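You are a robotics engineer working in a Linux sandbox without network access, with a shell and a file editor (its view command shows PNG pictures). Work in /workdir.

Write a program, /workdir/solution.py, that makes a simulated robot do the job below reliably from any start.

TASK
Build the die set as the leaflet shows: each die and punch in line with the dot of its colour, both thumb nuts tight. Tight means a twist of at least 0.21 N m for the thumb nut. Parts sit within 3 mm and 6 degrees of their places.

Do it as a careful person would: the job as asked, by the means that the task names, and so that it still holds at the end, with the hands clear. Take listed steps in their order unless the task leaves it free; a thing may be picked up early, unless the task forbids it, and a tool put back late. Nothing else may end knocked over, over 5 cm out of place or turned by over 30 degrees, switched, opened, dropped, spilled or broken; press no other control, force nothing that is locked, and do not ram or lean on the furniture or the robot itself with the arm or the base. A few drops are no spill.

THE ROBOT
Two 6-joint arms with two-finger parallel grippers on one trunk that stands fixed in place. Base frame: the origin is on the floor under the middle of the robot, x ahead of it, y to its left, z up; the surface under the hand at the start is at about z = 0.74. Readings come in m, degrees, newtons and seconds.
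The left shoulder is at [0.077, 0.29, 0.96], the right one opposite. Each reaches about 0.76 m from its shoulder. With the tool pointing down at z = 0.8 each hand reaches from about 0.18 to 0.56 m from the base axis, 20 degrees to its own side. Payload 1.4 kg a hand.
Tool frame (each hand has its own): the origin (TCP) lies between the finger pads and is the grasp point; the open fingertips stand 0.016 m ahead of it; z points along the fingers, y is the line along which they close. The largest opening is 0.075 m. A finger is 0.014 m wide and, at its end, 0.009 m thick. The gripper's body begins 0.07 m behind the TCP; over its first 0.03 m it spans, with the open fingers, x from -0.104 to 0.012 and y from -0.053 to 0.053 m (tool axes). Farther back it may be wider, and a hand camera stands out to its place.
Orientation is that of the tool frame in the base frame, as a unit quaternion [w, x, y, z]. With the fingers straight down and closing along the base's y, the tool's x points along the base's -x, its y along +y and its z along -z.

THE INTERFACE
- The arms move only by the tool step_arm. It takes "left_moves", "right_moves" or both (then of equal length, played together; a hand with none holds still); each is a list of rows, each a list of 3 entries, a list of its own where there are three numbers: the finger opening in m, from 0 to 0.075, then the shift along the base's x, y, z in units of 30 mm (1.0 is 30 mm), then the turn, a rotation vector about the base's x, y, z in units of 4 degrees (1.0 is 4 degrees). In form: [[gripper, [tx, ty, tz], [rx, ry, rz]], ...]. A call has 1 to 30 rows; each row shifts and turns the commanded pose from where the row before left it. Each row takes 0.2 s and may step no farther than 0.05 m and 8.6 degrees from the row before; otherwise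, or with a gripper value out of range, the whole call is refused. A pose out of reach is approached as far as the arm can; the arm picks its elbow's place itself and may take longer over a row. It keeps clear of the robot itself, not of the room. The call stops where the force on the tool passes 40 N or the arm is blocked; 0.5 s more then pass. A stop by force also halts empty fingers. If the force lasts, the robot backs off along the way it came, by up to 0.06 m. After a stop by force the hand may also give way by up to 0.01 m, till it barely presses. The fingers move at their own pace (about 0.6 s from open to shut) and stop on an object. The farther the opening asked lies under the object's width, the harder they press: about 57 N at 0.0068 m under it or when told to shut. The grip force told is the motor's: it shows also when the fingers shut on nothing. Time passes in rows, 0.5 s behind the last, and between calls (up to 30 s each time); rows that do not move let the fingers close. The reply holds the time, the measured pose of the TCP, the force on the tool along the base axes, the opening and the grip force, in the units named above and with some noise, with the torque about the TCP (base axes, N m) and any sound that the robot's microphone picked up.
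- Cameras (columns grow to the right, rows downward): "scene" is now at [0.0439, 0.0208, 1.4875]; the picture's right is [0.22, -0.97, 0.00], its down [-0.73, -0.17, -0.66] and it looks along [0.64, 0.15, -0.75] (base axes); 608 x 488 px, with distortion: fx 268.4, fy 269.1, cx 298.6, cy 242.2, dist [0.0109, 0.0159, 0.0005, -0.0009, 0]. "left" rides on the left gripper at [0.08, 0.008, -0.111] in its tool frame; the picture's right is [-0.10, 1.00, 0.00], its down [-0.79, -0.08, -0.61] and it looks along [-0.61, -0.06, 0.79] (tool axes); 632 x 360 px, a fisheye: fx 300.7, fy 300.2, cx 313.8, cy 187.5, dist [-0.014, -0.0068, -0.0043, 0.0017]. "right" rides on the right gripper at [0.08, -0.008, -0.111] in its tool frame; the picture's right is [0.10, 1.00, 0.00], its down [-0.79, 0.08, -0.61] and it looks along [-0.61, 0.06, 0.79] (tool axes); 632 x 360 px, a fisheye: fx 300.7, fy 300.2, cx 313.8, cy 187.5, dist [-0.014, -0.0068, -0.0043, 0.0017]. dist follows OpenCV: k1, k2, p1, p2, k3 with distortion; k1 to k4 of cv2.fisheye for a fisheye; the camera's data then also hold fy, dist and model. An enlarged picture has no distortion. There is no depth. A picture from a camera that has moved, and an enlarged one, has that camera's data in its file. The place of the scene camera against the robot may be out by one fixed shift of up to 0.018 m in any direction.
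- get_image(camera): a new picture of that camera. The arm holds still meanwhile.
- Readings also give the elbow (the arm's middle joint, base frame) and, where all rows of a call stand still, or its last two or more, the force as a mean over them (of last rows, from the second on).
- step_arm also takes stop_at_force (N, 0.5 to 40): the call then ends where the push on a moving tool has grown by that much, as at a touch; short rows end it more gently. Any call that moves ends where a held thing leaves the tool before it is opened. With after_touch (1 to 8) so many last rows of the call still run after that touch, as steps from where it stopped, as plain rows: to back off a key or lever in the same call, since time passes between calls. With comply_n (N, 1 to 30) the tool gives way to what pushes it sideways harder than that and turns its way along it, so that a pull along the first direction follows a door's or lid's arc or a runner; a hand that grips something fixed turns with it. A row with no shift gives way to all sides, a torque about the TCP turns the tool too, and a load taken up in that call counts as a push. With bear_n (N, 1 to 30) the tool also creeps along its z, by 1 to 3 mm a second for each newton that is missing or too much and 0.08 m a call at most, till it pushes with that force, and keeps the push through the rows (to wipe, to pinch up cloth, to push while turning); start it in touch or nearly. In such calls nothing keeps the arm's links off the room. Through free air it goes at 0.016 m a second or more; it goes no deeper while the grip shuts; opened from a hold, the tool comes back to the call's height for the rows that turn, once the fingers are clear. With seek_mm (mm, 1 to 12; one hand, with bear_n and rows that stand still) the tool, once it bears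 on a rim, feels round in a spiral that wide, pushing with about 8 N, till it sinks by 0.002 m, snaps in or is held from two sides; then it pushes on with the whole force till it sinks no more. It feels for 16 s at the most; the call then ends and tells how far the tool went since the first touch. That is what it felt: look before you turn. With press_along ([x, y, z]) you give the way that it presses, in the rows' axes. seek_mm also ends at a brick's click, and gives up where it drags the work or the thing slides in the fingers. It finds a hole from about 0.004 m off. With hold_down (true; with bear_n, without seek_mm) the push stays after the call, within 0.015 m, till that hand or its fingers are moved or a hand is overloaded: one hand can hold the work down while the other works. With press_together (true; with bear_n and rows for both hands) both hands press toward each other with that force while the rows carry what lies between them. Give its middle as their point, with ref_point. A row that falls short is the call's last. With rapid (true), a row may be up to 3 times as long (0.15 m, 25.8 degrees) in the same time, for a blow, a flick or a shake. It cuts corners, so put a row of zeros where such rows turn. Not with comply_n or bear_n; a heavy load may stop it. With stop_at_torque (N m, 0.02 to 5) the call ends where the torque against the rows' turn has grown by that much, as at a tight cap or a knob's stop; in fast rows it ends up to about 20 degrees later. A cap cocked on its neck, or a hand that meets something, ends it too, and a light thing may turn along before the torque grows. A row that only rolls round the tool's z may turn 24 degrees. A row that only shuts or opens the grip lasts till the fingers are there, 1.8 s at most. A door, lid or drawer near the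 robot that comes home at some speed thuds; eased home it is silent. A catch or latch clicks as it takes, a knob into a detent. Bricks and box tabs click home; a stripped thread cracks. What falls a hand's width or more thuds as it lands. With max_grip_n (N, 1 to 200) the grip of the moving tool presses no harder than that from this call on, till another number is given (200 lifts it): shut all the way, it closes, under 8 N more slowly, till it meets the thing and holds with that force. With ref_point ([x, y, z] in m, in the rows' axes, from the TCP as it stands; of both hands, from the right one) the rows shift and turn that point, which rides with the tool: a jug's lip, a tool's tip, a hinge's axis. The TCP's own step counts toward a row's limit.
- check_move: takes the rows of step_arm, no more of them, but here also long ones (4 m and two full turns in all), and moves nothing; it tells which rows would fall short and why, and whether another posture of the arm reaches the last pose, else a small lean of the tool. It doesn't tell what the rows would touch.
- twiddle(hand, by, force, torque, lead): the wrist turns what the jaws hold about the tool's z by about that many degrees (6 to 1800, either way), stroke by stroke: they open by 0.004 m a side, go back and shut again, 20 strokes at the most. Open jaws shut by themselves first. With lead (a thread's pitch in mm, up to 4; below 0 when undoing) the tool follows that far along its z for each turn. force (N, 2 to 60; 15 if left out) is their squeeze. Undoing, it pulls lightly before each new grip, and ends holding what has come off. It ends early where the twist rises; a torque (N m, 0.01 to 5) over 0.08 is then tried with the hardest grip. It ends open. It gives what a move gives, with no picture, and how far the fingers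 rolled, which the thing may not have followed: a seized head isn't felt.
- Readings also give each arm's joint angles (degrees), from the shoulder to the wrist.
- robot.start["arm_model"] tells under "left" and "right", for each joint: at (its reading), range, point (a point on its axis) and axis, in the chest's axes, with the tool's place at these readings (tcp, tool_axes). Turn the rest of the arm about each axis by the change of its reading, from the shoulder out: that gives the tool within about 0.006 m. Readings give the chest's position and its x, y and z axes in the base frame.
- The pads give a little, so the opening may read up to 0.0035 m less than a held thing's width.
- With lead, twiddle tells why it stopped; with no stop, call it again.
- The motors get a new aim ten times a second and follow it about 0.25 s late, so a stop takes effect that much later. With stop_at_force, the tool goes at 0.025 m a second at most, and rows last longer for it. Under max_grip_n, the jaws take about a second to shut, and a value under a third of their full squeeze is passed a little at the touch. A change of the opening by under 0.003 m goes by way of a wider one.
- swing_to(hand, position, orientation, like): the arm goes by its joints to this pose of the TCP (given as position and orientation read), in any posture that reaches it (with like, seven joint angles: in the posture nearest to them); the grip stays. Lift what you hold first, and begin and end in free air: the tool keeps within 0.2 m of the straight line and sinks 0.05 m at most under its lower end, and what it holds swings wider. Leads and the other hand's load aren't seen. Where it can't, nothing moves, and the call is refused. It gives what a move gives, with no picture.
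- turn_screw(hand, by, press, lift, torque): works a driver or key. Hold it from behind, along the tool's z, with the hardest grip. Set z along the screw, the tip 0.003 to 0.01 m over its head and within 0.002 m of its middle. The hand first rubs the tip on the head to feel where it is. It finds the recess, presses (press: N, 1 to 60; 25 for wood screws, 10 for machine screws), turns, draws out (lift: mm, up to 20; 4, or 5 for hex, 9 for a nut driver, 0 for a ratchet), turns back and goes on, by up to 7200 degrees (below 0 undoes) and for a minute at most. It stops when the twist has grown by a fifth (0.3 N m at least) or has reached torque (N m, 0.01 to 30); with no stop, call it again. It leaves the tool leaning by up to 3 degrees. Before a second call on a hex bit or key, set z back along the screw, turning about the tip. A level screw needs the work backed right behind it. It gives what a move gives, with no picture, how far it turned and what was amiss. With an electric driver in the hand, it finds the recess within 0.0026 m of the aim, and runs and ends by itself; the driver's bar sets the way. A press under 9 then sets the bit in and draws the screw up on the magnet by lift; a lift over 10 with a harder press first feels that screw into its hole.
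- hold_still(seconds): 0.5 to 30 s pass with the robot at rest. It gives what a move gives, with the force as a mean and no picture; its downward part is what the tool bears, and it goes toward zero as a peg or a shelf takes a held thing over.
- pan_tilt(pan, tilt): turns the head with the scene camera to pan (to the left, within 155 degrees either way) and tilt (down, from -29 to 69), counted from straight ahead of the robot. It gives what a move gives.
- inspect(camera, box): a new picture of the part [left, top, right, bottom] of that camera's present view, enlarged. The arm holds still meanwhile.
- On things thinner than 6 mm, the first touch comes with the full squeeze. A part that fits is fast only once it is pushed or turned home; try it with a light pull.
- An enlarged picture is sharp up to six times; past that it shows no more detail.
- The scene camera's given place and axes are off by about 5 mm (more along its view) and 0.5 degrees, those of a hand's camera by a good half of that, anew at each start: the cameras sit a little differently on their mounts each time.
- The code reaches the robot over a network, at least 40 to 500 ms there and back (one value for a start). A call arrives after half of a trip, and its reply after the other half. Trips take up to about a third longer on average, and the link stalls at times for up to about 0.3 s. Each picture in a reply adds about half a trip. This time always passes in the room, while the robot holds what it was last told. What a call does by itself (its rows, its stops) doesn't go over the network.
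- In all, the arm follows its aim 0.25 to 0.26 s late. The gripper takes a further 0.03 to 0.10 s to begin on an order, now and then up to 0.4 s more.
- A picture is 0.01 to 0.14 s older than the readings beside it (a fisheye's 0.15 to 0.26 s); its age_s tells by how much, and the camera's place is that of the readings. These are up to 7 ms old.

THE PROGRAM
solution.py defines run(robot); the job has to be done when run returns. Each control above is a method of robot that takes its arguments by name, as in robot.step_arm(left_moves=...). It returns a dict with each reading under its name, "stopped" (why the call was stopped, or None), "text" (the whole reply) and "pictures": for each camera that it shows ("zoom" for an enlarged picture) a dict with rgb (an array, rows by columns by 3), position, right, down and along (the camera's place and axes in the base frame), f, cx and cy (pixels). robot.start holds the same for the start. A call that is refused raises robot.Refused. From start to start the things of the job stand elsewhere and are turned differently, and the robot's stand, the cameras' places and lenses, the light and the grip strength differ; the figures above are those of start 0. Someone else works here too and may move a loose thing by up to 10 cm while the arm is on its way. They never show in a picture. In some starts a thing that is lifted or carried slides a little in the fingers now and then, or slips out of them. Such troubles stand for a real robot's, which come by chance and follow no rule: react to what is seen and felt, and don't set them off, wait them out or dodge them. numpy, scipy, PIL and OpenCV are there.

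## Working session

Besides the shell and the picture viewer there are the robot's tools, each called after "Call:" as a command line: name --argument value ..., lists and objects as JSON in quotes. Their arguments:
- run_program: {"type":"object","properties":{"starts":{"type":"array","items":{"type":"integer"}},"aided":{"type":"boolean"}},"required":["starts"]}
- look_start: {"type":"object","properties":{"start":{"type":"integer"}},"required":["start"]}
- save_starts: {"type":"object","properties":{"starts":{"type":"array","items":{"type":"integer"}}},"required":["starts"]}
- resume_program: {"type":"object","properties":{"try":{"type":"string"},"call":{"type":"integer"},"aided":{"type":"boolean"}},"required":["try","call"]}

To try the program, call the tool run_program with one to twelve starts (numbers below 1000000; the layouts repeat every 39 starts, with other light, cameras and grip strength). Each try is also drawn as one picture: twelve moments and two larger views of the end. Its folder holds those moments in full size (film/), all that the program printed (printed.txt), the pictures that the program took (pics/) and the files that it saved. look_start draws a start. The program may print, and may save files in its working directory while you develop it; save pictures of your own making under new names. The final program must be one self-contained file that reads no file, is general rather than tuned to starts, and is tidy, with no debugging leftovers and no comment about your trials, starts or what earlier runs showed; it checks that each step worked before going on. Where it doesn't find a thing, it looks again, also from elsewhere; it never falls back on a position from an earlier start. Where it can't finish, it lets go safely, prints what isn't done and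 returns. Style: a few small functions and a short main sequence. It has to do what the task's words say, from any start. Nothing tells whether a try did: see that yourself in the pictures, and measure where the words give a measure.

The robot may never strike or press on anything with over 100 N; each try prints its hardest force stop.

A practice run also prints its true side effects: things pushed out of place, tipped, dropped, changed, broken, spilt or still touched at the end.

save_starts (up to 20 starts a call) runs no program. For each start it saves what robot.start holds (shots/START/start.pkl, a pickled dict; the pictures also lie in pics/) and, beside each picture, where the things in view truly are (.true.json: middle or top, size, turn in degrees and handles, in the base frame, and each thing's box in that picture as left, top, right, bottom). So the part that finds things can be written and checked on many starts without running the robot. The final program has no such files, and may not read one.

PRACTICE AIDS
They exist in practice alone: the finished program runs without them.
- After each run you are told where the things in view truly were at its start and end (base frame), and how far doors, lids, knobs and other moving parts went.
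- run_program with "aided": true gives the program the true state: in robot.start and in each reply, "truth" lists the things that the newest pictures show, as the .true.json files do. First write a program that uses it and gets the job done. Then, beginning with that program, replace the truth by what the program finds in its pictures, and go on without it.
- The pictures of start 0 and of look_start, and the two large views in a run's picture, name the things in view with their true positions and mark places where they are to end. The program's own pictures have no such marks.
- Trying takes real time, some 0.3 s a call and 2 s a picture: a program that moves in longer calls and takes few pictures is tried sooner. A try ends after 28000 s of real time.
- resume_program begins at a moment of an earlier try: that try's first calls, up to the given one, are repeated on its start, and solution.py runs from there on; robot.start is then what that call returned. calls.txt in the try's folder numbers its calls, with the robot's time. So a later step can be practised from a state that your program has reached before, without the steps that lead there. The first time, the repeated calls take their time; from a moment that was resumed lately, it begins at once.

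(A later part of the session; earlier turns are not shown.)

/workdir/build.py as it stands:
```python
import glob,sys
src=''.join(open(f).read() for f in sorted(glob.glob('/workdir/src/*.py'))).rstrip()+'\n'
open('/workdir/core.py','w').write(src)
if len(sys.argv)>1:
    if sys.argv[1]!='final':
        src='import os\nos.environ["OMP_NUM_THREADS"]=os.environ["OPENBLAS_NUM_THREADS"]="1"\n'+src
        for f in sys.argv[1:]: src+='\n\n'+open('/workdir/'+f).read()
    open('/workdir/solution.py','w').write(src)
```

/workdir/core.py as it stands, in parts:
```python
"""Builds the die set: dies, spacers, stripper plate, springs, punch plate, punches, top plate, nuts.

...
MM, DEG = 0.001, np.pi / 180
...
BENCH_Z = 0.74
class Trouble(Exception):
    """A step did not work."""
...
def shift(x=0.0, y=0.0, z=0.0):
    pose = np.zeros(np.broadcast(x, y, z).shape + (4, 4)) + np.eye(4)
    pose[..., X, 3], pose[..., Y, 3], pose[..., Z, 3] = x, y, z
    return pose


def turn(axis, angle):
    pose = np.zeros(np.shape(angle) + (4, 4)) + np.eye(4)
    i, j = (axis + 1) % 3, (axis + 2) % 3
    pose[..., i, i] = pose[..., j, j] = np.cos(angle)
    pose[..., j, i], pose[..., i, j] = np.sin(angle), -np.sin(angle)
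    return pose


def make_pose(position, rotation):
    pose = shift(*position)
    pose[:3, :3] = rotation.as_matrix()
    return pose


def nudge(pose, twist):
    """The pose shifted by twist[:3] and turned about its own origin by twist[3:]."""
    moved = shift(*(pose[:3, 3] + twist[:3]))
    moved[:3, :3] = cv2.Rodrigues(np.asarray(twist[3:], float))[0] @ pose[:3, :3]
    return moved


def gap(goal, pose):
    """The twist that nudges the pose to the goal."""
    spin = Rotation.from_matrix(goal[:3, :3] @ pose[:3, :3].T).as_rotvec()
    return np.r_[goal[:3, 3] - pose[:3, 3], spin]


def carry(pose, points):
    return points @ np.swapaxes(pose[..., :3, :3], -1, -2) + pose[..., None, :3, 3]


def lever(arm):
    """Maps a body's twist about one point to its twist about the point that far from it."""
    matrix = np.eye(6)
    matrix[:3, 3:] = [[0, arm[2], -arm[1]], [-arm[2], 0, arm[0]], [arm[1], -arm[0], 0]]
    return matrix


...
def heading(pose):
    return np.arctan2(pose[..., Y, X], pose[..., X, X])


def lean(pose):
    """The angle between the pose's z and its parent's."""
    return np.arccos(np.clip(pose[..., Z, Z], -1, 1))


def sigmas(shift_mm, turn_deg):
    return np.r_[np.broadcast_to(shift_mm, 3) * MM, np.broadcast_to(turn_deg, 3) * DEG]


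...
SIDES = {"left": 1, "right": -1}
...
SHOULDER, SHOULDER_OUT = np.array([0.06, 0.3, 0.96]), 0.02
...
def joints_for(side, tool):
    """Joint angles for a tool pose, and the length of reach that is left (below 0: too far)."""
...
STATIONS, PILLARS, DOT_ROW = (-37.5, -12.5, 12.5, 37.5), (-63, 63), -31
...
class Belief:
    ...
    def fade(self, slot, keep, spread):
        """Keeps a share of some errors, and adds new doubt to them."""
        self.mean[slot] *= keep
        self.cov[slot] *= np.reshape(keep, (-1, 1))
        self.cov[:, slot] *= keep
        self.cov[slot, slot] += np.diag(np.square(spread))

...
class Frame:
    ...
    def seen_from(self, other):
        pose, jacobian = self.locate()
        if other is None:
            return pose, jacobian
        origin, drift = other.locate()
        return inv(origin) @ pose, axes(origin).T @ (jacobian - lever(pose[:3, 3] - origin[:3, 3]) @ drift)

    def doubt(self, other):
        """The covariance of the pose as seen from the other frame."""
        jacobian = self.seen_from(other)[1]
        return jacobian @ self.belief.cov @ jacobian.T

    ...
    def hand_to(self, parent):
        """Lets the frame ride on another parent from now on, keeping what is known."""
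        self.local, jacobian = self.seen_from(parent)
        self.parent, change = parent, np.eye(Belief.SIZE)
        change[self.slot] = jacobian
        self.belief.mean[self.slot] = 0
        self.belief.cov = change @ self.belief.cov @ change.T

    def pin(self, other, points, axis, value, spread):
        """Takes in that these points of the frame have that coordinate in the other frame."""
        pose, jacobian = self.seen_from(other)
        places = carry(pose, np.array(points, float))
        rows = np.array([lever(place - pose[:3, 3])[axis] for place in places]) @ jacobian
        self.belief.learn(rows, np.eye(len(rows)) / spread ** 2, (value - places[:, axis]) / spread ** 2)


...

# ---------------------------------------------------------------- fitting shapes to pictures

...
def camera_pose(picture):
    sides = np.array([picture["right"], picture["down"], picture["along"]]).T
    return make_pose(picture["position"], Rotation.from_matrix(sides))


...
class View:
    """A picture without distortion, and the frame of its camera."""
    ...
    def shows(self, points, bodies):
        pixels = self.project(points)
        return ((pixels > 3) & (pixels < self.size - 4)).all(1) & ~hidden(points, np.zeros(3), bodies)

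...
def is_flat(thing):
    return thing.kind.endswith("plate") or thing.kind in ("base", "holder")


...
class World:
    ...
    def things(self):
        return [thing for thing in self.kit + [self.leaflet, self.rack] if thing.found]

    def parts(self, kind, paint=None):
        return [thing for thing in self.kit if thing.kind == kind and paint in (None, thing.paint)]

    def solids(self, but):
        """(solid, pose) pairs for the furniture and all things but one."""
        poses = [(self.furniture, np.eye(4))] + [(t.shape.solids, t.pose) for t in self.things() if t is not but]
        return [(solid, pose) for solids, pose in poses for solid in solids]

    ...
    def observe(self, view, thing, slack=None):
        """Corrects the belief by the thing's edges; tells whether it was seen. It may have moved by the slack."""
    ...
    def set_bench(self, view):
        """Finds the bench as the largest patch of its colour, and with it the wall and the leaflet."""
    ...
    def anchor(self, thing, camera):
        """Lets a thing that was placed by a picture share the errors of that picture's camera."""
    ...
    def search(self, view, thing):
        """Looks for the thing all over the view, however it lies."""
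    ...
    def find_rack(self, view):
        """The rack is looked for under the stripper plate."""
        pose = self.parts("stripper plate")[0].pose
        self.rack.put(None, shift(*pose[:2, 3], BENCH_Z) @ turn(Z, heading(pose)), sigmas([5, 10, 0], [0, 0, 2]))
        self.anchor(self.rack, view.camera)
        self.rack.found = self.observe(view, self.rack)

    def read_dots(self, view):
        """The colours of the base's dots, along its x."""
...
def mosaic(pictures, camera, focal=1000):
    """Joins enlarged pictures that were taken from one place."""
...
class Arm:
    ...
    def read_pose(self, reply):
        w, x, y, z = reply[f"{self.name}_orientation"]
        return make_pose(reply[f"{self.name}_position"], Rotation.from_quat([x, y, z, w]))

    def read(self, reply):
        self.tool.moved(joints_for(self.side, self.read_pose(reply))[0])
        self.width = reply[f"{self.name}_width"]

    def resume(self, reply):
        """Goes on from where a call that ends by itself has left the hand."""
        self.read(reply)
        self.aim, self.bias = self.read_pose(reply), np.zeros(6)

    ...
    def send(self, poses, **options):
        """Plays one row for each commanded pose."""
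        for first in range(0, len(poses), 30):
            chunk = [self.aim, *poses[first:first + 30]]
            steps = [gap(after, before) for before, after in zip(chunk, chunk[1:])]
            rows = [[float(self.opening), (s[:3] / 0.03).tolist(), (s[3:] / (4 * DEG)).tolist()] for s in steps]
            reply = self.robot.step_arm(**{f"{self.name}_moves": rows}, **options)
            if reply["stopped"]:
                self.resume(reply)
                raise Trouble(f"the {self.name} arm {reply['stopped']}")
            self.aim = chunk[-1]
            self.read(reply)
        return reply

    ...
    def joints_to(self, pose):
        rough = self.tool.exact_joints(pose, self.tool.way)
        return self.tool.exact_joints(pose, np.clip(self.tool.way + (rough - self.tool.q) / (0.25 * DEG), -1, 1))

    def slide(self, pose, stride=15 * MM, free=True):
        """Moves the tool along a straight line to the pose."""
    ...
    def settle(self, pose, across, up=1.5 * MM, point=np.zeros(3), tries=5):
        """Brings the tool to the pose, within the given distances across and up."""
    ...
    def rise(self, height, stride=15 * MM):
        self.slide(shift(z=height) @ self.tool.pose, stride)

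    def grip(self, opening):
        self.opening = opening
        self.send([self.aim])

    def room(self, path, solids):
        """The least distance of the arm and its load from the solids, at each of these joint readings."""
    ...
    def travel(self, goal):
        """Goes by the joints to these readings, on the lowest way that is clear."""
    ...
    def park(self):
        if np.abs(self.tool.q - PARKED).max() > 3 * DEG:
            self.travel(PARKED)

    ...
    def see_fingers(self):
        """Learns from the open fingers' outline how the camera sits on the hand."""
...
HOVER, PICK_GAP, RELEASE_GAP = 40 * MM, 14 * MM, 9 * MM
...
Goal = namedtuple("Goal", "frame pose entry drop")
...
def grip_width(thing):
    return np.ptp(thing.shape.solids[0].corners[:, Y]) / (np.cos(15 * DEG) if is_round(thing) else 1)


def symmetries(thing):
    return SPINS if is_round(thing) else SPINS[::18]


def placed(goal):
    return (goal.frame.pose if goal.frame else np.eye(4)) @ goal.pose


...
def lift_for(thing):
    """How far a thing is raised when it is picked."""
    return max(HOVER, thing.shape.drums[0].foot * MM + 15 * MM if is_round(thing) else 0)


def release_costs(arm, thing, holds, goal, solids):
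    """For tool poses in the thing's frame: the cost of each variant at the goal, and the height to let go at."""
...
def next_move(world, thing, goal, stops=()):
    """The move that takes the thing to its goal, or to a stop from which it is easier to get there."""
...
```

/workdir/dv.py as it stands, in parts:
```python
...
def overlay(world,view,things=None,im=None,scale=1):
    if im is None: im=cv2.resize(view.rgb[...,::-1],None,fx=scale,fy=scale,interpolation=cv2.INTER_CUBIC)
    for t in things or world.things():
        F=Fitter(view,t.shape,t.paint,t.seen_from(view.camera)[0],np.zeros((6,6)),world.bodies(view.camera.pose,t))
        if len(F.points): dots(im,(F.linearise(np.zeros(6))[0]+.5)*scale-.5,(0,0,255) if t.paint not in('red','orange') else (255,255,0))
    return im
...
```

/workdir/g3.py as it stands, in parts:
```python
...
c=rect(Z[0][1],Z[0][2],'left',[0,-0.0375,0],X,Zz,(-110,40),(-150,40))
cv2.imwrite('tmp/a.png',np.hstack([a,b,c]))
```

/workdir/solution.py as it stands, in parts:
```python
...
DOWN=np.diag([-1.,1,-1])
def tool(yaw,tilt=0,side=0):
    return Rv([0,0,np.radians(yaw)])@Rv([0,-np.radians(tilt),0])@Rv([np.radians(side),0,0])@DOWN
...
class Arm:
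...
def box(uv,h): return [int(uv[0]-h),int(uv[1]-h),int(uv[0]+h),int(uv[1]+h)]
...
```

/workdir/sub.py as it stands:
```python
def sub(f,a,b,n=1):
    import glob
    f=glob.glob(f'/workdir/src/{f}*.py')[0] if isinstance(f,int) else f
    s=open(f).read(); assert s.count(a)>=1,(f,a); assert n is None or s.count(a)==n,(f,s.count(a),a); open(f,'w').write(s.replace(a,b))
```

```bash
cd /workdir && python3 - <<'E'
from sub import sub
sub(30,'''    def loosen(self, spread):
        self.belief.fade(self.slot, np.ones(6), spread)
''','''    def slack(self, spread, pivot=np.zeros(3)):
        """Twists, as columns, by which the frame may have moved about a point in its parent's frame."""
        return lever(self.seen_from(self.parent)[0][:3, 3] - pivot) * spread

    def loosen(self, slack):
        self.belief.cov[self.slot, self.slot] += slack @ slack.T
''')
sub(50,"slack=np.zeros(6)):","slack=np.zeros((6, 1))):")
sub(50,"jacobian[:, thing.slot] * slack","jacobian[:, thing.slot] @ slack")
sub(60,'''        picture = self.robot.inspect(camera=self.name, box=area)["pictures"]["zoom"]
        return View(picture["rgb"], picture["f"], (picture["cx"], picture["cy"]), self.camera)
''','''        return as_view(self.robot.inspect(camera=self.name, box=area)["pictures"]["zoom"], self.camera)
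''')
sub(40,'''class Fitter:''','''def as_view(picture, camera):
    return View(picture["rgb"], picture["f"], (picture["cx"], picture["cy"]), camera)


class Fitter:''')
E
cat > src/80_job.py <<'E'


# ---------------------------------------------------------------- looking

def corners_of(*things):
    return np.vstack([carry(thing.pose, thing.shape.corners) for thing in things])


def scene_picture(robot, area):
    size = np.array(robot.start["pictures"]["scene"]["rgb"].shape[1::-1]) - 1
    area = np.clip(area, 0, np.tile(size, 2)).round().astype(int).tolist()
    return robot.inspect(camera="scene", box=area)["pictures"]["zoom"]


def bench_view(robot, world):
    """A sharp view of the whole bench, taken with both arms out of the way."""
    for arm in world.arms:
        arm.park()
    lens, (depth, length), pictures = robot.start["pictures"]["scene"], world.bench_half / MM, []
    for start in np.arange(-2, 2) * length / 2:
        part = box((-depth, depth), (start - 15, start + length / 2 + 15), (0, 50)).corners
        rays = carry(inv(world.head.pose) @ world.bench, part)
        pixels = [lens["cx"], lens["cy"]] + lens["f"] * rays[:, :2] / rays[:, 2:]
        pictures.append(scene_picture(robot, np.r_[pixels.min(0), pixels.max(0)]))
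    return mosaic(pictures, world.head)


def survey(robot, world):
    """Finds the bench and all that is on it; returns the dots' places by colour."""
    for arm in world.arms:
        arm.see_fingers()
        arm.park()
    robot.pan_tilt(pan=12, tilt=55)
    picture = scene_picture(robot, [0, 0, 1e4, 1e4])
    world.head.put(None, camera_pose(picture), sigmas(10, 0.5))
    overview = as_view(picture, world.head)
    world.set_bench(overview)
    world.anchor(world.leaflet, world.head)
    world.observe(overview, world.leaflet)
    view = bench_view(robot, world)
    for thing in world.kit:
        world.search(view, thing)
    world.find_rack(view)
    return world.read_dots(view)


def look(arm, *things):
    """Corrects the belief by a picture of the things, and by whatever else it shows."""
    world, view = arm.world, arm.view(corners_of(*things))
    seen = [world.observe(view, thing) for thing in things]
    for other in world.things():
        if other not in things and other.paint in ("silver", "black", "orange") and is_flat(other):
            world.observe(view, other)
    return all(seen)


def get_bearings(arm):
    """Calibrates an arm by looking at the base and the holder from high above."""
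    world = arm.world
    for thing, tilt, spin, height in ((world.base, 10, 0, 230), (world.holder, 10, 0, 200),
                                      (world.base, 0, 50, 190), (world.base, 20, -50, 190)):
        outward = thing.pose[:2, 3] - SHOULDER[:2] * [1, arm.side]
        azimuth, radius = np.arctan2(*outward[::-1]), min(norm(outward) - 30 * MM, 0.43)
        pose = (shift(*SHOULDER[:2] * [1, arm.side], BENCH_Z + height * MM) @ turn(Z, azimuth) @ shift(radius)
                @ turn(Z, spin * DEG * (radius < 0.43)) @ turn(Y, -tilt * DEG) @ DOWN)
        for back in np.arange(0, 0.2, 0.02):
            q = arm.joints_to(shift(-back) @ pose)
            if arm.room(q[None], world.solids(None))[0] >= 25 * MM:
                break
        arm.travel(q)
        look(arm, thing)


# ---------------------------------------------------------------- picking and placing

def up(height, pose):
    return shift(z=height) @ pose


def take_turn(arm):
    for other in arm.world.arms:
        if other is not arm:
            other.park()


def pick(arm, thing, grasp):
    world, lift, width = arm.world, lift_for(thing), grip_width(thing)
    take_turn(arm)
    arm.opening = width + PICK_GAP
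    arm.travel(arm.joints_to(up(HOVER, thing.pose @ grasp)))
    for height, within in ((16 * MM, 1.5 * MM), (0, 1 * MM)):
        if not look(arm, thing):
            raise Trouble(f"the {thing} is not where it was")
        arm.settle(up((arm.tool.pose - thing.pose @ grasp)[Z, 3], thing.pose @ grasp), 2 * within, 5 * MM)
        arm.slide(up(height, thing.pose @ grasp))
    look(arm, thing)
    arm.settle(thing.pose @ grasp, 1 * MM, 1 * MM, tries=3)
    arm.grip(0.0)
    if not -4.5 * MM < arm.width - width < 2.5 * MM:
        raise Trouble(f"the grip on the {thing} failed")
    thing.hand_to(arm.tool)
    thing.loosen(thing.slack(sigmas([0.7, 2.5, 0.7], 2.5)))
    middle = [(x, 0, z) for x in ((-0.05, 0.05) if is_flat(thing) else (0,)) for z in (0, thing.shape.height)]
    thing.pin(arm.tool, middle, Y, 0.0, 0.3 * MM)
    arm.held = thing
    arm.rise(lift)
    check_hold(arm)


def check_hold(arm, view=None):
    thing = arm.held
    view = view or arm.view(corners_of(thing), 130)
    if not arm.world.observe(view, thing, thing.slack(sigmas([2.5, 0.2, 2.5], [0.5, 8, 0.5]))):
        raise Trouble(f"the {thing} is not seen in the hand")


def plan_release(arm, goal):
    """The variant of the goal pose that suits the true hold best, and the height to let go at."""
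    thing = arm.held
    hold = arm.tool.seen_from(thing)[0]
    costs, heights = release_costs(arm, thing, hold[None], goal, arm.world.solids(thing))
    best = costs[0].argmin()
    if costs[0, best] == np.inf:
        raise Trouble(f"the {thing} cannot be put down as it is held")
    return goal._replace(pose=goal.pose @ symmetries(thing)[best]), heights[0, best]


def tool_for(arm, goal, height):
    return up(height, placed(goal)) @ arm.tool.seen_from(arm.held)[0]


def height_over(thing, goal):
    return (thing.pose - placed(goal))[Z, 3]


def look_at_work(arm, goal):
    thing = arm.held
    view = arm.view(corners_of(thing, *[goal.frame] * bool(goal.frame)))
    check_hold(arm, view)
    for other in arm.world.things():
        if other is not thing and is_flat(other):
            arm.world.observe(view, other)


def thread_on(arm, goal):
    """Lowers the held thing till it is some way into its hole or onto its pin."""
    thing = arm.held
    for attempt in range(8):
        foot = thing.seen_from(arm.tool)[0][:3, 3]
        arm.settle(tool_for(arm, goal, goal.entry + 3.5 * MM), 0.5 * MM, 1.2 * MM, foot)
        look_at_work(arm, goal)
        arm.settle(tool_for(arm, goal, goal.entry + 3.5 * MM), 0.5 * MM, 1.5 * MM, foot)
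        arm.slide(tool_for(arm, goal, goal.entry - 6 * MM), 4 * MM, free=False)
        look_at_work(arm, goal)
        if height_over(thing, goal) < goal.entry - 3 * MM:
            return
    raise Trouble(f"the {thing} does not go in")


def put(arm, goal):
    thing = arm.held
    goal, release = plan_release(arm, goal)
    arm.travel(arm.joints_to(tool_for(arm, goal, goal.entry + 18 * MM)))
    look_at_work(arm, goal)
    if goal.entry:
        thread_on(arm, goal)
    arm.slide(tool_for(arm, goal, release), 8 * MM, free=False)
    arm.grip(grip_width(thing) + RELEASE_GAP)
    arm.held = None
    if goal.frame:
        thing.put(goal.frame, goal.pose, sigmas([0.4, 0.4, 0.3], [0.5, 0.5, 0.5]))
    else:
        thing.hand_to(None)
        thing.loosen(np.diag(sigmas(1.5, 2)))
    arm.rise(max(25 * MM, goal.entry - release))
    view = arm.view(corners_of(thing, *[goal.frame] * bool(goal.frame)))
    if goal.frame:
        arm.world.observe(view, goal.frame)
    if not arm.world.observe(view, thing, np.diag(sigmas([1.5, 1.5, 2 + release / MM / 2], 4))):
        raise Trouble(f"the {thing} is not where it was put")


def is_at(thing, goal):
    pose = inv(placed(goal)) @ thing.pose
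    return norm(pose[:3, 3]) < 2.5 * MM and lean(pose) < 5 * DEG


def install(world, thing, goal):
    for _ in range(4):
        move = next_move(world, thing, goal)
        pick(move.arm, thing, move.grasp)
        put(move.arm, move.goal)
        if is_at(thing, goal):
            return
    raise Trouble(f"the {thing} is not in its place")


def steps(world, dots):
    """The leaflet's steps up to the nuts: each thing with its goal."""
    def goal(x, z, entry, drop):
        return Goal(world.base, shift(x * MM, 0, z * MM), entry * MM, drop * MM)

    return ([(world.parts("die", colour)[0], goal(x, 12, 12, 7)) for colour, x in dots.items()]
            + [(thing, goal(x, 24, 104, 45)) for thing, x in zip(world.parts("spacer"), PILLARS)]
            + [(world.parts("stripper plate")[0], goal(0, 40, 88, 30))]
            + [(thing, goal(x, 48, 80, 20)) for thing, x in zip(world.parts("spring"), PILLARS)]
            + [(world.parts("punch plate")[0], goal(0, 80, 48, 6))]
            + [(world.parts("punch", colour)[0], goal(x, 39, 51, 4)) for colour, x in dots.items()]
            + [(world.parts("top plate")[0], goal(0, 100, 28, 3))])
E
cat > devlib.py <<'E'
import pickle,io,os,time as _time,traceback,sys
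def _ids(G,robot):
    M={'robot':robot,'STAND':G['STAND']}
    M.update({'S'+k:v for k,v in G['SHAPES'].items()})
    M.update({'C'+k:v for k,v in G.items() if isinstance(v,type) and v.__module__==G['World'].__module__})
    return M
def dump(G,obj,path,robot=None,extra=()):
    M={id(v):k for k,v in _ids(G,robot).items() if v is not None};M.update({id(v):k for k,v in extra})
    class P(pickle.Pickler):
        def persistent_id(s,o): return M.get(id(o))
    with open(path,'wb') as f: P(f).dump(obj)
def load(G,path,robot=None):
    M=_ids(G,robot)
    class U(pickle.Unpickler):
        def persistent_load(s,k): return np.zeros((360,632,3),np.uint8) if k=='lens' else M[k]
    return U(open(path,'rb')).load()
E
cat > dev.py <<'E'
exec(open('/workdir/devlib.py').read())
np.set_printoptions(precision=1,suppress=True,linewidth=220)
G=globals();D=type('D',(),dict(n=0,t=0,world=None,log=open('dev.log','w',buffering=1),depth=0,rob=None,last=None,truth={},cpu=0))
os.makedirs('snap',exist_ok=True)
def say(*a): print(f'{D.n:4d} {D.t:6.1f}'+' '*D.depth,*a,file=D.log)
class Rec:
    def __init__(s,robot): s.robot=robot;s.start=robot.start;s.Refused=robot.Refused
    def __getattr__(s,n):
        def f(**k):
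            r=getattr(s.robot,n)(**k);D.n+=1;D.t=r.get('t',D.t)
            for a in r.get('truth',()): D.truth.setdefault(a['name'],{})[D.n]=D.truth.get(a['name'],{}).get(D.n,[])+[a]
            if 'left_position' in r: D.last=r
            if r.get('stopped') or 'sound' in r['text'].lower() or 'heard' in r['text'].lower(): say('!!',n,r['stopped'],[l for l in r['text'].split('\n') if not l.startswith(('left','right','chest','head','t:'))])
            with open('calls.pkl','ab') as fh: pickle.dump((D.n,n,k,{a:b for a,b in r.items() if a!='pictures'}),fh)
            return r
        return f
def snap(name,obj): dump(G,obj,f'snap/{name}.pkl',D.rob,[('lens',a.lens['rgb']) for a in D.world.arms])
def wrap(owner,name,before=None,after=None):
    f=G[name] if owner is None else getattr(owner,name)
    def g(*a,**k):
        c=before(*a,**k) if before else None;D.depth+=1
        try: r=f(*a,**k)
        finally: D.depth-=1
        if after: after(c,r,*a,**k)
        return r
    G.__setitem__(name,g) if owner is None else setattr(owner,name,g)
def tw(t): return np.r_[t[:3]/MM,t[3:]/DEG]
def _view(c,v,arm,*a,**k): snap(f'{D.n:04d}',(D.world,arm.name,v.focal,v.centre))
wrap(Arm,'view',after=_view)
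def _fit(c,f,w,view,thing,bodies=None,**k):
    if bodies is None and (f.pose is not None): D.fits.append(f'{f.score:.2f}')
D.fits=[]
wrap(World,'fit',after=_fit)
def _ob0(w,view,thing,*a,**k): D.fits=[];return thing.seen_from(view.camera.parent)[0]
def _ob(c,r,w,view,thing,*a,**k):
    if not D.fits: return
    p=thing.seen_from(view.camera.parent)[0];s=''
    if view.camera.parent: s=f'sd{np.sqrt(np.diag(thing.doubt(view.camera.parent)))[:3]/MM}'
    say('see' if r else 'MISS',thing,'/'.join(D.fits),'d',tw(gap(p,c)),s,f'f{view.focal:.0f}')
wrap(World,'observe',_ob0,_ob)
wrap(World,'search',after=lambda c,r,w,v,t:say('search',t,f'{r.score:.2f}',t.pose[:3,3]/MM,f'L{lean(t.pose)/DEG:.0f}',t.parent))
def _sl(c,r,arm,pose,*a,**k): say('slide',f'{norm(c)/MM:.1f}','miss',tw(gap(pose,arm.tool.pose)),'F',D.last[arm.name+'_force'])
wrap(Arm,'slide',lambda arm,pose,*a,**k:gap(pose,arm.tool.pose)[:3],_sl)
wrap(Arm,'travel',after=lambda c,r,arm,q:say('travel',arm.name,q/DEG,'miss',(q-arm.tool.q)/DEG))
wrap(Arm,'grip',after=lambda c,r,arm,o:say('grip',f'{o/MM:.1f} -> {arm.width/MM:.1f}',D.last[arm.name+'_gripper_force']))
wrap(Arm,'see_fingers',after=lambda c,r,arm:say('fingers',r,tw(arm.world.belief.mean[arm.camera.slot])))
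def _pk(arm,t,g): say('PICK',t,arm.name,f'tilt {np.degrees(np.arcsin(-g[2,0])):.0f} roll {np.degrees(np.arcsin(g[2,1])):.0f}',g[:3,3]/MM)
wrap(None,'pick',_pk,lambda c,r,arm,t,g:say('hold',tw(gap(t.seen_from(arm.tool)[0],inv(g)))))
wrap(None,'put',lambda arm,g:(say('PUT',arm.held,g.frame,g.pose[:3,3]/MM),arm.held)[1],lambda t,r,arm,g:say('result',t,(inv(placed(g))@t.pose)[:3,3]/MM,f'L{lean(inv(placed(g))@t.pose)/DEG:.1f}'))
wrap(None,'next_move',lambda *a:_time.process_time(),lambda c,r,*a:say(f'plan cost {r.cost:.1f} {_time.process_time()-c:.1f}s'))
wrap(None,'plan_release',after=lambda c,r,arm,g:say(f'release {r[1]/MM:.1f}'))
wrap(None,'look_at_work',after=lambda c,r,arm,g:say('over',(inv(placed(g)@turn(Z,heading(inv(placed(g))@arm.held.pose)*0))@arm.held.pose)[:3,3]/MM,f'entry {g.entry/MM:.0f} L{lean(inv(placed(g))@arm.held.pose)/DEG:.1f}'))
def begin(robot):
    """a fresh world, or the one saved at the moment named in /workdir/resume.txt"""
    rob=D.rob=Rec(robot)
    if robot.start.get('t',0)>0:
        run,n=open('/workdir/resume.txt').read().split();D.n=int(n)
        D.world,state=load(G,f'/workdir/runs/{run}/snap/cp{int(n):04d}.pkl',rob)
        rob.start=dict(robot.start,pictures={'scene':dict(rgb=np.zeros((488,608,3),np.uint8),**state.pop('scene'))},)
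        return rob,D.world,state
    D.world=World();D.world.arms=[Arm(rob,D.world,h) for h in SIDES]
    return rob,D.world,None
def checkpoint(**state):
    p=D.rob.start['pictures']['scene'];say('CHECKPOINT',D.n)
    snap(f'cp{D.n:04d}',(D.world,dict(state,scene={k:p[k] for k in('f','cx','cy')})))
E
cat > x7.py <<'E'
def run(robot):
    rob,w,st=begin(robot)
    try:
        if st is None:
            dots=survey(rob,w);say(dots)
            for arm in w.arms[::-1]:
                take_turn(arm);get_bearings(arm)
            st=dict(dots=dots,i=0)
        for i,(t,g) in list(enumerate(steps(w,st['dots'])))[st['i']:6]:
            checkpoint(dots=st['dots'],i=i)
            install(w,t,g)
    except Exception:
        say(traceback.format_exc());print(traceback.format_exc()[-300:])
    print('cpu',_time.process_time())
E
python3 build.py dev.py x7.py && python3 -c "import ast;ast.parse(open('solution.py').read())"
```

```text
(no output)
```

Call:
run_program --starts '[3]' --aided true

```text
start 3: the program ran to its end; ended at 67 s after 40 calls; force stops 0; side effects: ds die green is still touched; picture: runs/012_start3/film.png
truly, at the start (base frame, m): die set base middle [0.319, 0.273, 0.804], turned -65.0 degrees; green die middle [0.279, -0.067, 0.752], turned 142.0 degrees; green punch middle [0.39, -0.103, 0.777], turned -100.0 degrees; red die middle [0.353, -0.056, 0.798], turned -100.0 degrees; red punch middle [0.376, -0.182, 0.777], turned -100.0 degrees; yellow die middle [0.333, -0.174, 0.798], turned -100.0 degrees; yellow punch middle [0.396, -0.064, 0.777], turned -100.0 degrees; blue die middle [0.262, -0.213, 0.752], turned -152.0 degrees; blue punch middle [0.383, -0.142, 0.777], turned -100.0 degrees; black stripper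 plate middle [0.367, 0.618, 0.756], turned -96.0 degrees; silver punch plate middle [0.442, 0.611, 0.757], turned -96.0 degrees; orange top plate middle [0.258, 0.529, 0.752], turned 119.0 degrees; bronze spacer middle [0.275, -0.015, 0.748], turned 86.0 degrees; purple spring middle [0.284, 0.057, 0.756], turned -159.0 degrees; bronze spacer middle [0.258, -0.112, 0.748], turned 165.0 degrees; purple spring middle [0.344, 0.082, 0.756], turned 30.0 degrees
truly, at the end (base frame, m): die set base middle [0.319, 0.273, 0.804], turned -65.0 degrees; green die middle [0.28, -0.065, 0.789], turned 143.0 degrees; green punch middle [0.39, -0.103, 0.777], turned -100.0 degrees; red die middle [0.353, -0.056, 0.798], turned -100.0 degrees; red punch middle [0.376, -0.182, 0.777], turned -100.0 degrees; yellow die middle [0.333, -0.174, 0.798], turned -100.0 degrees; yellow punch middle [0.396, -0.064, 0.777], turned -100.0 degrees; blue die middle [0.262, -0.213, 0.752], turned -152.0 degrees; blue punch middle [0.383, -0.142, 0.777], turned -100.0 degrees; black stripper plate middle [0.367, 0.618, 0.756], turned -96.0 degrees; silver punch plate middle [0.442, 0.611, 0.757], turned -96.0 degrees; orange top plate middle [0.258, 0.529, 0.752], turned 119.0 degrees; bronze spacer middle [0.275, -0.015, 0.748], turned 86.0 degrees; purple spring middle [0.284, 0.057, 0.756], turned -159.0 degrees; bronze spacer middle [0.258, -0.112, 0.748], turned 165.0 degrees; purple spring middle [0.344, 0.082, 0.756], turned 30.0 degrees
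^^^^^^^^^^^^^^^^^^^^^^^^^^^^^^^^^^^^^^^^^^^^^^^^^
  File "solution.py", line 1492, in g
    try: r=f(*a,**k)
           ~^^^^^^^^
  File "solution.py", line 1046, in travel
    raise Trouble(f"there is no clear way for the {self.name} arm")
<run_path>.Trouble: there is no clear way for the left arm

cpu 16.045642323
```

```bash
cd /workdir; cut -c1-170 runs/012_start3/dev.log | head -150
```

```text
   1    0.0 fingers True [-1.5 -1.9  5.5  0.  -0.1  0. ]
   2    3.6 travel left [-85. -10. 110.  80.  90.   0.] miss [-0.7  0.2 -0.2  0.1 -0.8 -0.5]
   3    3.6 fingers True [ 6.2  0.6 -3.4  0.2 -0.2 -0. ]
   4    7.7 travel right [-85. -10. 110.  80.  90.   0.] miss [-0.   0.2 -0.4  0.2 -0.2 -0.1]
   6    8.8 see bench leaflet 0.98 d [ -4.7 -36.4   0.    0.    0.    0.3]  f271
  10    8.8 search silver base 0.91 [326.8 266.3 740. ] L0 None
  10    8.8 search silver holder 0.92 [ 369.7 -126.2  740. ] L0 None
  10    8.8 search silver punch plate 0.79 [452.2 602.9 751.6] L0 None
  10    8.8 search black stripper plate 0.82 [377.5 612.4 749.6] L0 None
  10    8.8 search orange top plate 0.78 [270.7 526.7 741.7] L16 None
  10    8.8 search green die 0.76 [285.  -73.7 740. ] L0 None
  10    8.8 search red die 0.91 [358.7 -63.2 786. ] L0 silver holder
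  10    8.8 search yellow die 0.89 [ 337.7 -181.4  786. ] L0 silver holder
  10    8.8 search blue die 0.84 [ 266.5 -219.9  740. ] L0 None
  10    8.8 search green punch 0.85 [ 398.9 -111.8  740. ] L0 None
  10    8.8 search red punch 0.94 [ 381.  -189.3  747. ] L0 silver holder
  10    8.8 search yellow punch 0.96 [405.7 -72.  740. ] L0 None
  10    8.8 search blue punch 0.93 [ 388.  -149.9  747. ] L0 silver holder
  10    8.8 search bronze spacer 0.88 [280.6 -21.8 740. ] L0 None
  10    8.8 search purple spring 0.95 [290.4  50.5 740. ] L0 None
  10    8.8 search black nut 0.80 [ 359.5 -275.4  740. ] L0 None
  10    8.8 search bronze spacer 0.87 [ 263.4 -118.7  740. ] L0 None
  10    8.8 search purple spring 0.94 [350.1  74.9 740. ] L0 None
  10    8.8 search black nut 0.78 [278.  132.4 740. ] L0 None
  10    8.8 see None rack 0.93 d [ 0.1 -1.1  0.   0.   0.   0. ]  f1000
  10    8.8 {'green': -37.5, 'red': -12.5, 'yellow': 12.5, 'blue': 37.5}
  11   22.1 travel right [65.  38.6 54.4 76.8 89.8 -0.2] miss [-0.2 -0.1  0.3  0.4  0.8  0.4]
  12   22.1 see silver base 0.80 d [ 1.8 14.6 -1.4 -2.7  0.5  0.9] sd[1.2 1.1 0.8] f911
  12   22.1 see silver punch plate 0.88 d [-0.6 -0.2  1.6  0.2 -0.1 -0. ] sd[1.6 2.6 2.2] f911
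  12   22.1 see black stripper plate 0.80 d [ 0.9 -0.  -1.4  0.4  0.   0. ] sd[1.5 2.5 2.1] f911
  12   22.1 see orange top plate 0.68 d [ 2.2 -0.3 -4.   1.5 -0.7  0.4] sd[1.5 2.  1.7] f911
  13   25.6 travel right [28.9 12.6 98.5 59.4 87.   0.5] miss [ 0.7 -0.2  0.5 -1.  -0.1  0.1]
  14   25.6 see silver holder 0.62 d [ 1.3 -0.   3.   0.6  0.2 -0.6] sd[0.9 0.6 0.6] f720
  15   28.2 travel right [64.7 50.6 42.7 87.3 87.1  0.4] miss [-0.7  0.3 -0.3  0.1  0.6 -0.1]
  16   28.2 see silver base 0.81 d [ 0.3  2.9  0.9 -0.2  0.  -0.3] sd[0.8 1.1 0.9] f874
  17   30.0 travel right [64.3 26.2 83.1 51.  87.1  0.1] miss [ 0.3 -0.8  0.1  0.4  0.2  0.1]
  18   30.0 see silver base 0.84 d [-1.7  0.6  0.  -0.1 -0.   0.1] sd[1.  1.  0.7] f917
  18   30.0 see silver punch plate 0.87 d [ 0.3 -0.4 -0.1  0.   0.1  0.1] sd[1.4 2.5 1.8] f917
  18   30.0 see black stripper plate 0.77 d [-0.   0.1 -0.   0.  -0.1 -0. ] sd[1.4 2.4 1.7] f917
  18   30.0 see orange top plate 0.72 d [-0.1  0.  -0.4  0.1 -0.   0. ] sd[1.4 1.8 1.4] f917
  19   35.7 travel right [-85. -10. 110.  80.  90.   0.] miss [-0.3  0.9 -0.5 -0.3 -0.2 -0.3]
  20   39.1 travel left [  6.3  -7.4 113.2  64.3  89.8  -0.2] miss [ 0.4 -0.3  0.2 -0.2  1.3  0.3]
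  21   39.1 see silver base 0.97 d [-6.9 -0.4 -2.7 -0.2 -2.6 -3. ] sd[0.9 0.7 0.4] f761
  22   42.8 travel left [53.9 35.3 64.4 67.8 90.4  2.7] miss [-0.1  0.6 -0.7  0.4 -0.6  0. ]
  23   42.8 see silver holder 0.61 d [ -3.7 -13.6   3.1   0.3  -0.8  -0.1] sd[0.9 0.8 0.7] f820
  24   46.8 travel left [ -2.   -3.4 118.7  61.7  90.   45.3] miss [ 0.3 -0.6  0.5 -0.2  0.2  0.6]
  25   46.8 see silver base 0.94 d [ 2.3  1.8  1.6 -0.3  0.3  0.3] sd[0.6 0.4 0.4] f640
  26   50.9 travel left [  2.7 -16.1 128.7  52.7  74.  -49.1] miss [-0.   0.2  0.1  0.  -0.1 -0.5]
  27   50.9 see silver base 0.94 d [-1.6 -0.8  0.5  0.1 -0.1  0. ] sd[0.4 0.3 0.4] f746
  27   50.9 MISS silver holder 0.00 d [0. 0. 0. 0. 0. 0.] sd[0.9 1.2 0.6] f746
  27   50.9 CHECKPOINT 27
  27   50.9 plan cost 4.3 0.8s
  27   50.9 PICK green die left tilt -10 roll 0 [-0.3 -0.9 32. ]
  28   56.3  travel left [ 67.7  55.6  62.2  66.3  96.7 -39.1] miss [-0.1  0.8 -0.8  0.4  0.2  0.3]
  29   56.3  see green die 0.88 d [ 1.3 -0.6  1.3  0.3  0.1 -0. ] sd[0.5 0.2 1. ] f875
  29   56.3  MISS silver holder 0.00 d [0. 0. 0. 0. 0. 0.] sd[0.8 0.3 1.1] f875
  30   58.1  slide 27.6 miss [-1.  -1.2  1.  -0.2  0.2 -0.2] F [-1.1, 2.1, 3.1]
  31   58.1  see green die 0.76 d [-3.2 -0.4 -0.6  0.2 -0.5  0.2] sd[0.5 0.1 0.8] f899
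  31   58.1  MISS silver holder 0.00 d [0. 0. 0. 0. 0. 0.] sd[0.7 0.2 0.9] f899
  32   59.7  slide 4.2 miss [-0.2  1.9  1.9  0.  -0.1  0. ] F [-1.9, 5.7, -0.5]
  33   60.9  slide 13.3 miss [ 0.9 -3.4  1.8 -0.5 -0.3 -0.2] F [0.8, -2.3, 1.5]
  34   60.9  see green die 0.69 d [ 0.4 -0.2 -0.3  0.  -0.1 -0. ] sd[0.4 0.1 0.7] f913
  35   62.5  slide 3.8 miss [-2.3  4.6 -1.9  0.8  0.4  0.3] F [0.3, -1.0, 0.6]
  36   63.6  slide 5.5 miss [ 1.5 -3.1  1.3 -0.8 -0.3 -0.2] F [-1.9, 3.8, 0.2]
  37   64.8  slide 3.7 miss [-0.4  1.8  0.8  0.3  0.2  0. ] F [-0.3, 0.0, 0.8]
  38   65.8  grip 0.0 -> 17.2 53.0
  39   67.2  slide 40.0 miss [ 0.4 -2.8  4.6 -0.8 -0.4 -0. ] F [-1.7, 4.6, -1.9]
  40   67.2  see green die 0.71/0.73 d [ 0.5 -0.2 -0.1  0.7 -0.5  0.2] sd[0.4 0.1 0.8] f1390
  40   67.2 hold [ 2.2 -0.2 -0.7  0.6 -0.2  0.2]
  40   67.2 PUT green die silver base [-37.5   0.   12. ]
  40   67.2  release 0.0
  40   67.2 Traceback (most recent call last):
  File "solution.py", line 1548, in run
    install(w,t,g)
    ~~~~~~~^^^^^^^
  File "solution.py", line 1451, in install
    put(move.arm, move.goal)
    ~~~^^^^^^^^^^^^^^^^^^^^^
  File "solution.py", line 1492, in g
    try: r=f(*a,**k)
           ~^^^^^^^^
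  File "solution.py", line 1422, in put
    arm.travel(arm.joints_to(tool_for(arm, goal, goal.entry + 18 * MM)))
    ~~~~~~~~~~^^^^^^^^^^^^^^^^^^^^^^^^^^^^^^^^^^^^^^^^^^^^^^^^^^^^^^^^^^
  File "solution.py", line 1492, in g
    try: r=f(*a,**k)
           ~^^^^^^^^
  File "solution.py", line 1046, in travel
    raise Trouble(f"there is no clear way for the {self.name} arm")
<run_path>.Trouble: there is no clear way for the left arm
```

```bash
cd /workdir && cat >> dv.py <<'E'
exec(open('/workdir/devlib.py').read())
import core as _core
def rundir(r): return glob.glob(f'/workdir/runs/{r}*')[0]
def at(run,n):
    """world, arm and view just before the picture of call n was used"""
    d=rundir(run);w,name,f,c=load(vars(_core),f'{d}/snap/{n:04d}.pkl');arm=[a for a in w.arms if a.name==name][0]
    files=sorted(glob.glob(f'{d}/snap/0*.pkl'));off=0
    p=f'{d}/pics/{n:03d}_zoom.png'
    if not os.path.exists(p) or os.path.exists(f'{d}/resumed'): p=f'{d}/pics/{n-int(open(d+"/resumed").read()):03d}_zoom.png'
    return w,arm,View(cv2.imread(p)[...,::-1].copy(),f,c,arm.camera)
def calls(run):
    f=open(rundir(run)+'/calls.pkl','rb');L=[]
    while True:
        try: L.append(pickle.load(f))
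        except EOFError: return L
def sheet(run,ns,out='tmp/a.png',cols=3,size=500,raw=False,after=True):
    ims=[]
    for n in ns:
        w,arm,v=at(run,n)
        if after and not raw:
            for t in sorted(w.things(),key=lambda t:t is not arm.held): w.observe(v,t)
        im=v.rgb[...,::-1].copy() if raw else overlay(w,v)
        im=cv2.resize(im,(size,size),interpolation=cv2.INTER_AREA)[::-1,::-1].copy();cv2.putText(im,str(n),(5,20),0,.6,(255,255,255),2);ims.append(im)
    while len(ims)%cols: ims.append(0*ims[0])
    cv2.imwrite(out,np.vstack([np.hstack(ims[i:i+cols]) for i in range(0,len(ims),cols)]))
def joints(run,a=0,b=1e9):
    """per step_arm call: the joint aim and reading"""
    aim={}
    for n,name,k,r in calls(run):
        if name!='step_arm': continue
        for h,s in SIDES.items():
            if h+'_moves' in k and 'aim' in r and a<=n<=b:
                w,x,y,z=r[h+'_orientation'];q=joints_for(s,make_pose(r[h+'_position'],Rotation.from_quat([x,y,z,w])))[0]
                yield n,h,joints_for(s,r['aim'])[0],q,k,r
E
python3 - <<'E'
from dv import *
sheet('012',[12,14,27,29,34,40])
L=calls('012')
import json
# joint aims by integrating the rows
st=json.load(open('runs/012_start3/pics/000_left.json')) 
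w,arm,v=at('012',29);aim=arm.aim.copy();q0=arm.tool.q;a0=joints_for(1,aim)[0];print('bias',arm.bias/DEG,'strain',(a0-q0)/DEG)
np.set_printoptions(precision=2)
for n,name,k,r in L:
    if n>29 and name=='step_arm':
        for g,t,rv in k['left_moves']: aim=nudge(aim,np.r_[np.array(t)*.03,np.array(rv)*4*DEG])
        a=joints_for(1,aim)[0];q=joints_for(1,arm.read_pose(r))[0]
        print(n,len(k['left_moves']),'daim',(a-a0)/DEG,'dq',(q-q0)/DEG,'strain',(a-q)/DEG);a0,q0=a,q
E
```

```text
Traceback (most recent call last):
  File "<stdin>", line 2, in <module>
  File "/workdir/dv.py", line 52, in sheet
    w,arm,v=at(run,n)
            ~~^^^^^^^
  File "/workdir/dv.py", line 42, in at
    if not os.path.exists(p) or os.path.exists(f'{d}/resumed'): p=f'{d}/pics/{n-int(open(d+"/resumed").read()):03d}_zoom.png'
                                                                                    ~~~~^^^^^^^^^^^^^^
FileNotFoundError: [Errno 2] No such file or directory: '/workdir/runs/012_start3/resumed'
```

View /workdir/tmp/a.png

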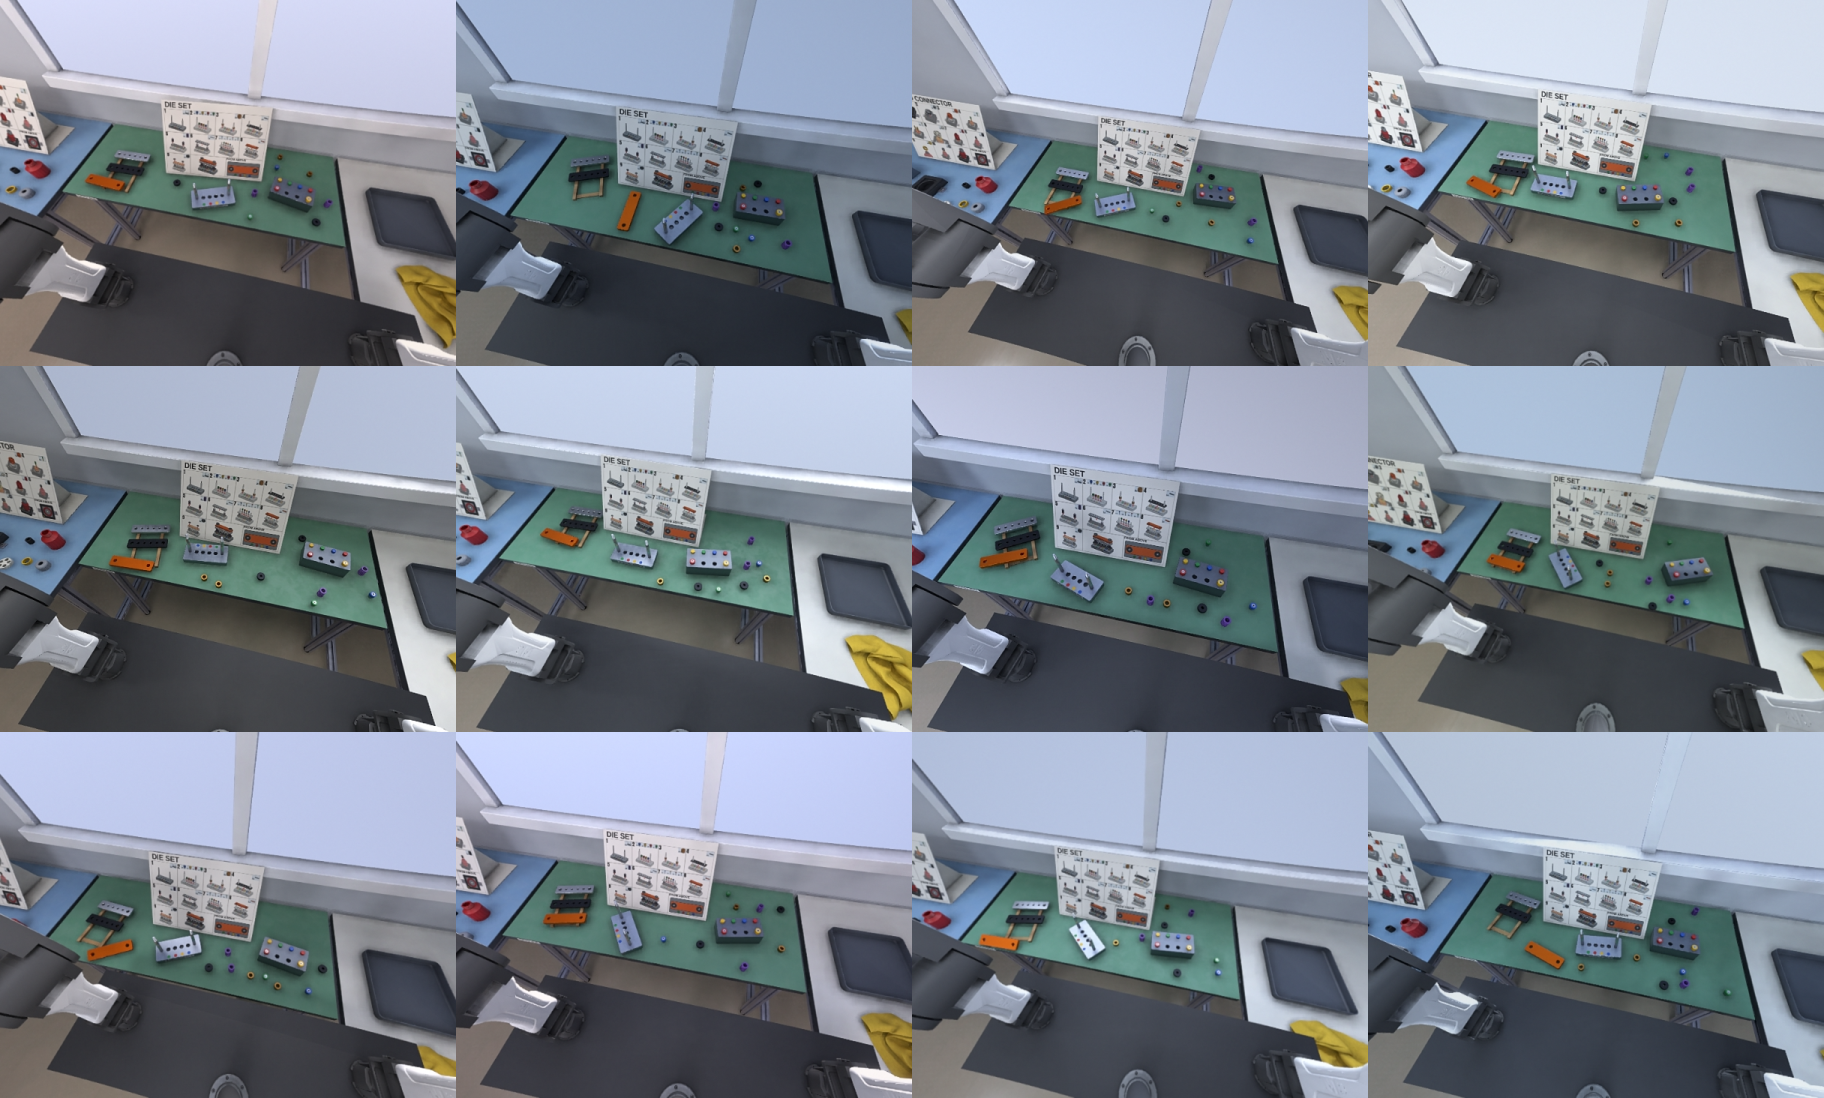

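```bash
cd /workdir && ls runs/012_start3/pics/*.png | xargs -n1 basename | tr '\n' ' '; ls runs/012_start3/snap | tr '\n' ' '; cat runs/012_start3/calls.txt | tr '\n' ';' | cut -c1-900
```

```text
000_left.png 000_right.png 000_scene.png 001_zoom.png 003_zoom.png 007_zoom.png 008_zoom.png 009_zoom.png 010_zoom.png 011_zoom.png 014_zoom.png 016_zoom.png 019_zoom.png 021_zoom.png 025_zoom.png 028_zoom.png 030_zoom.png 033_zoom.png 036_zoom.png 038_zoom.png 041_zoom.png 048_zoom.png 0001.pkl 0003.pkl 0012.pkl 0014.pkl 0016.pkl 0018.pkl 0021.pkl 0023.pkl 0025.pkl 0027.pkl 0029.pkl 0031.pkl 0034.pkl 0040.pkl cp0027.pkl 1 0.1 s inspect;2 3.6 s step_arm;3 3.7 s inspect;4 7.7 s step_arm;5 8.8 s pan_tilt;6 8.9 s inspect;7 9.2 s inspect;8 9.3 s inspect;9 9.4 s inspect;10 9.5 s inspect;11 22.1 s step_arm;12 22.2 s inspect;13 25.6 s step_arm;14 25.7 s inspect;15 28.2 s step_arm;16 28.3 s inspect;17 30.0 s step_arm;18 30.1 s inspect;19 35.7 s step_arm;20 39.1 s step_arm;21 39.2 s inspect;22 42.8 s step_arm;23 42.9 s inspect;24 46.8 s step_arm;25 46.9 s inspect;26 50.9 s step_arm;27 50.9 s inspect;28 56.3 s step_arm;29 56.4 s inspect;30 58.1 s step_arm;31 58.2 s inspect;32 59.7 s step_arm;33 60.9 s step_arm;34 61.0 s inspect;35 62.5 s step_arm;36 63.6 s step_arm;37 64.8 s step_arm;38 65.8 s step_arm;39 67.2 s step_arm;40 67.3 s inspect;
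```

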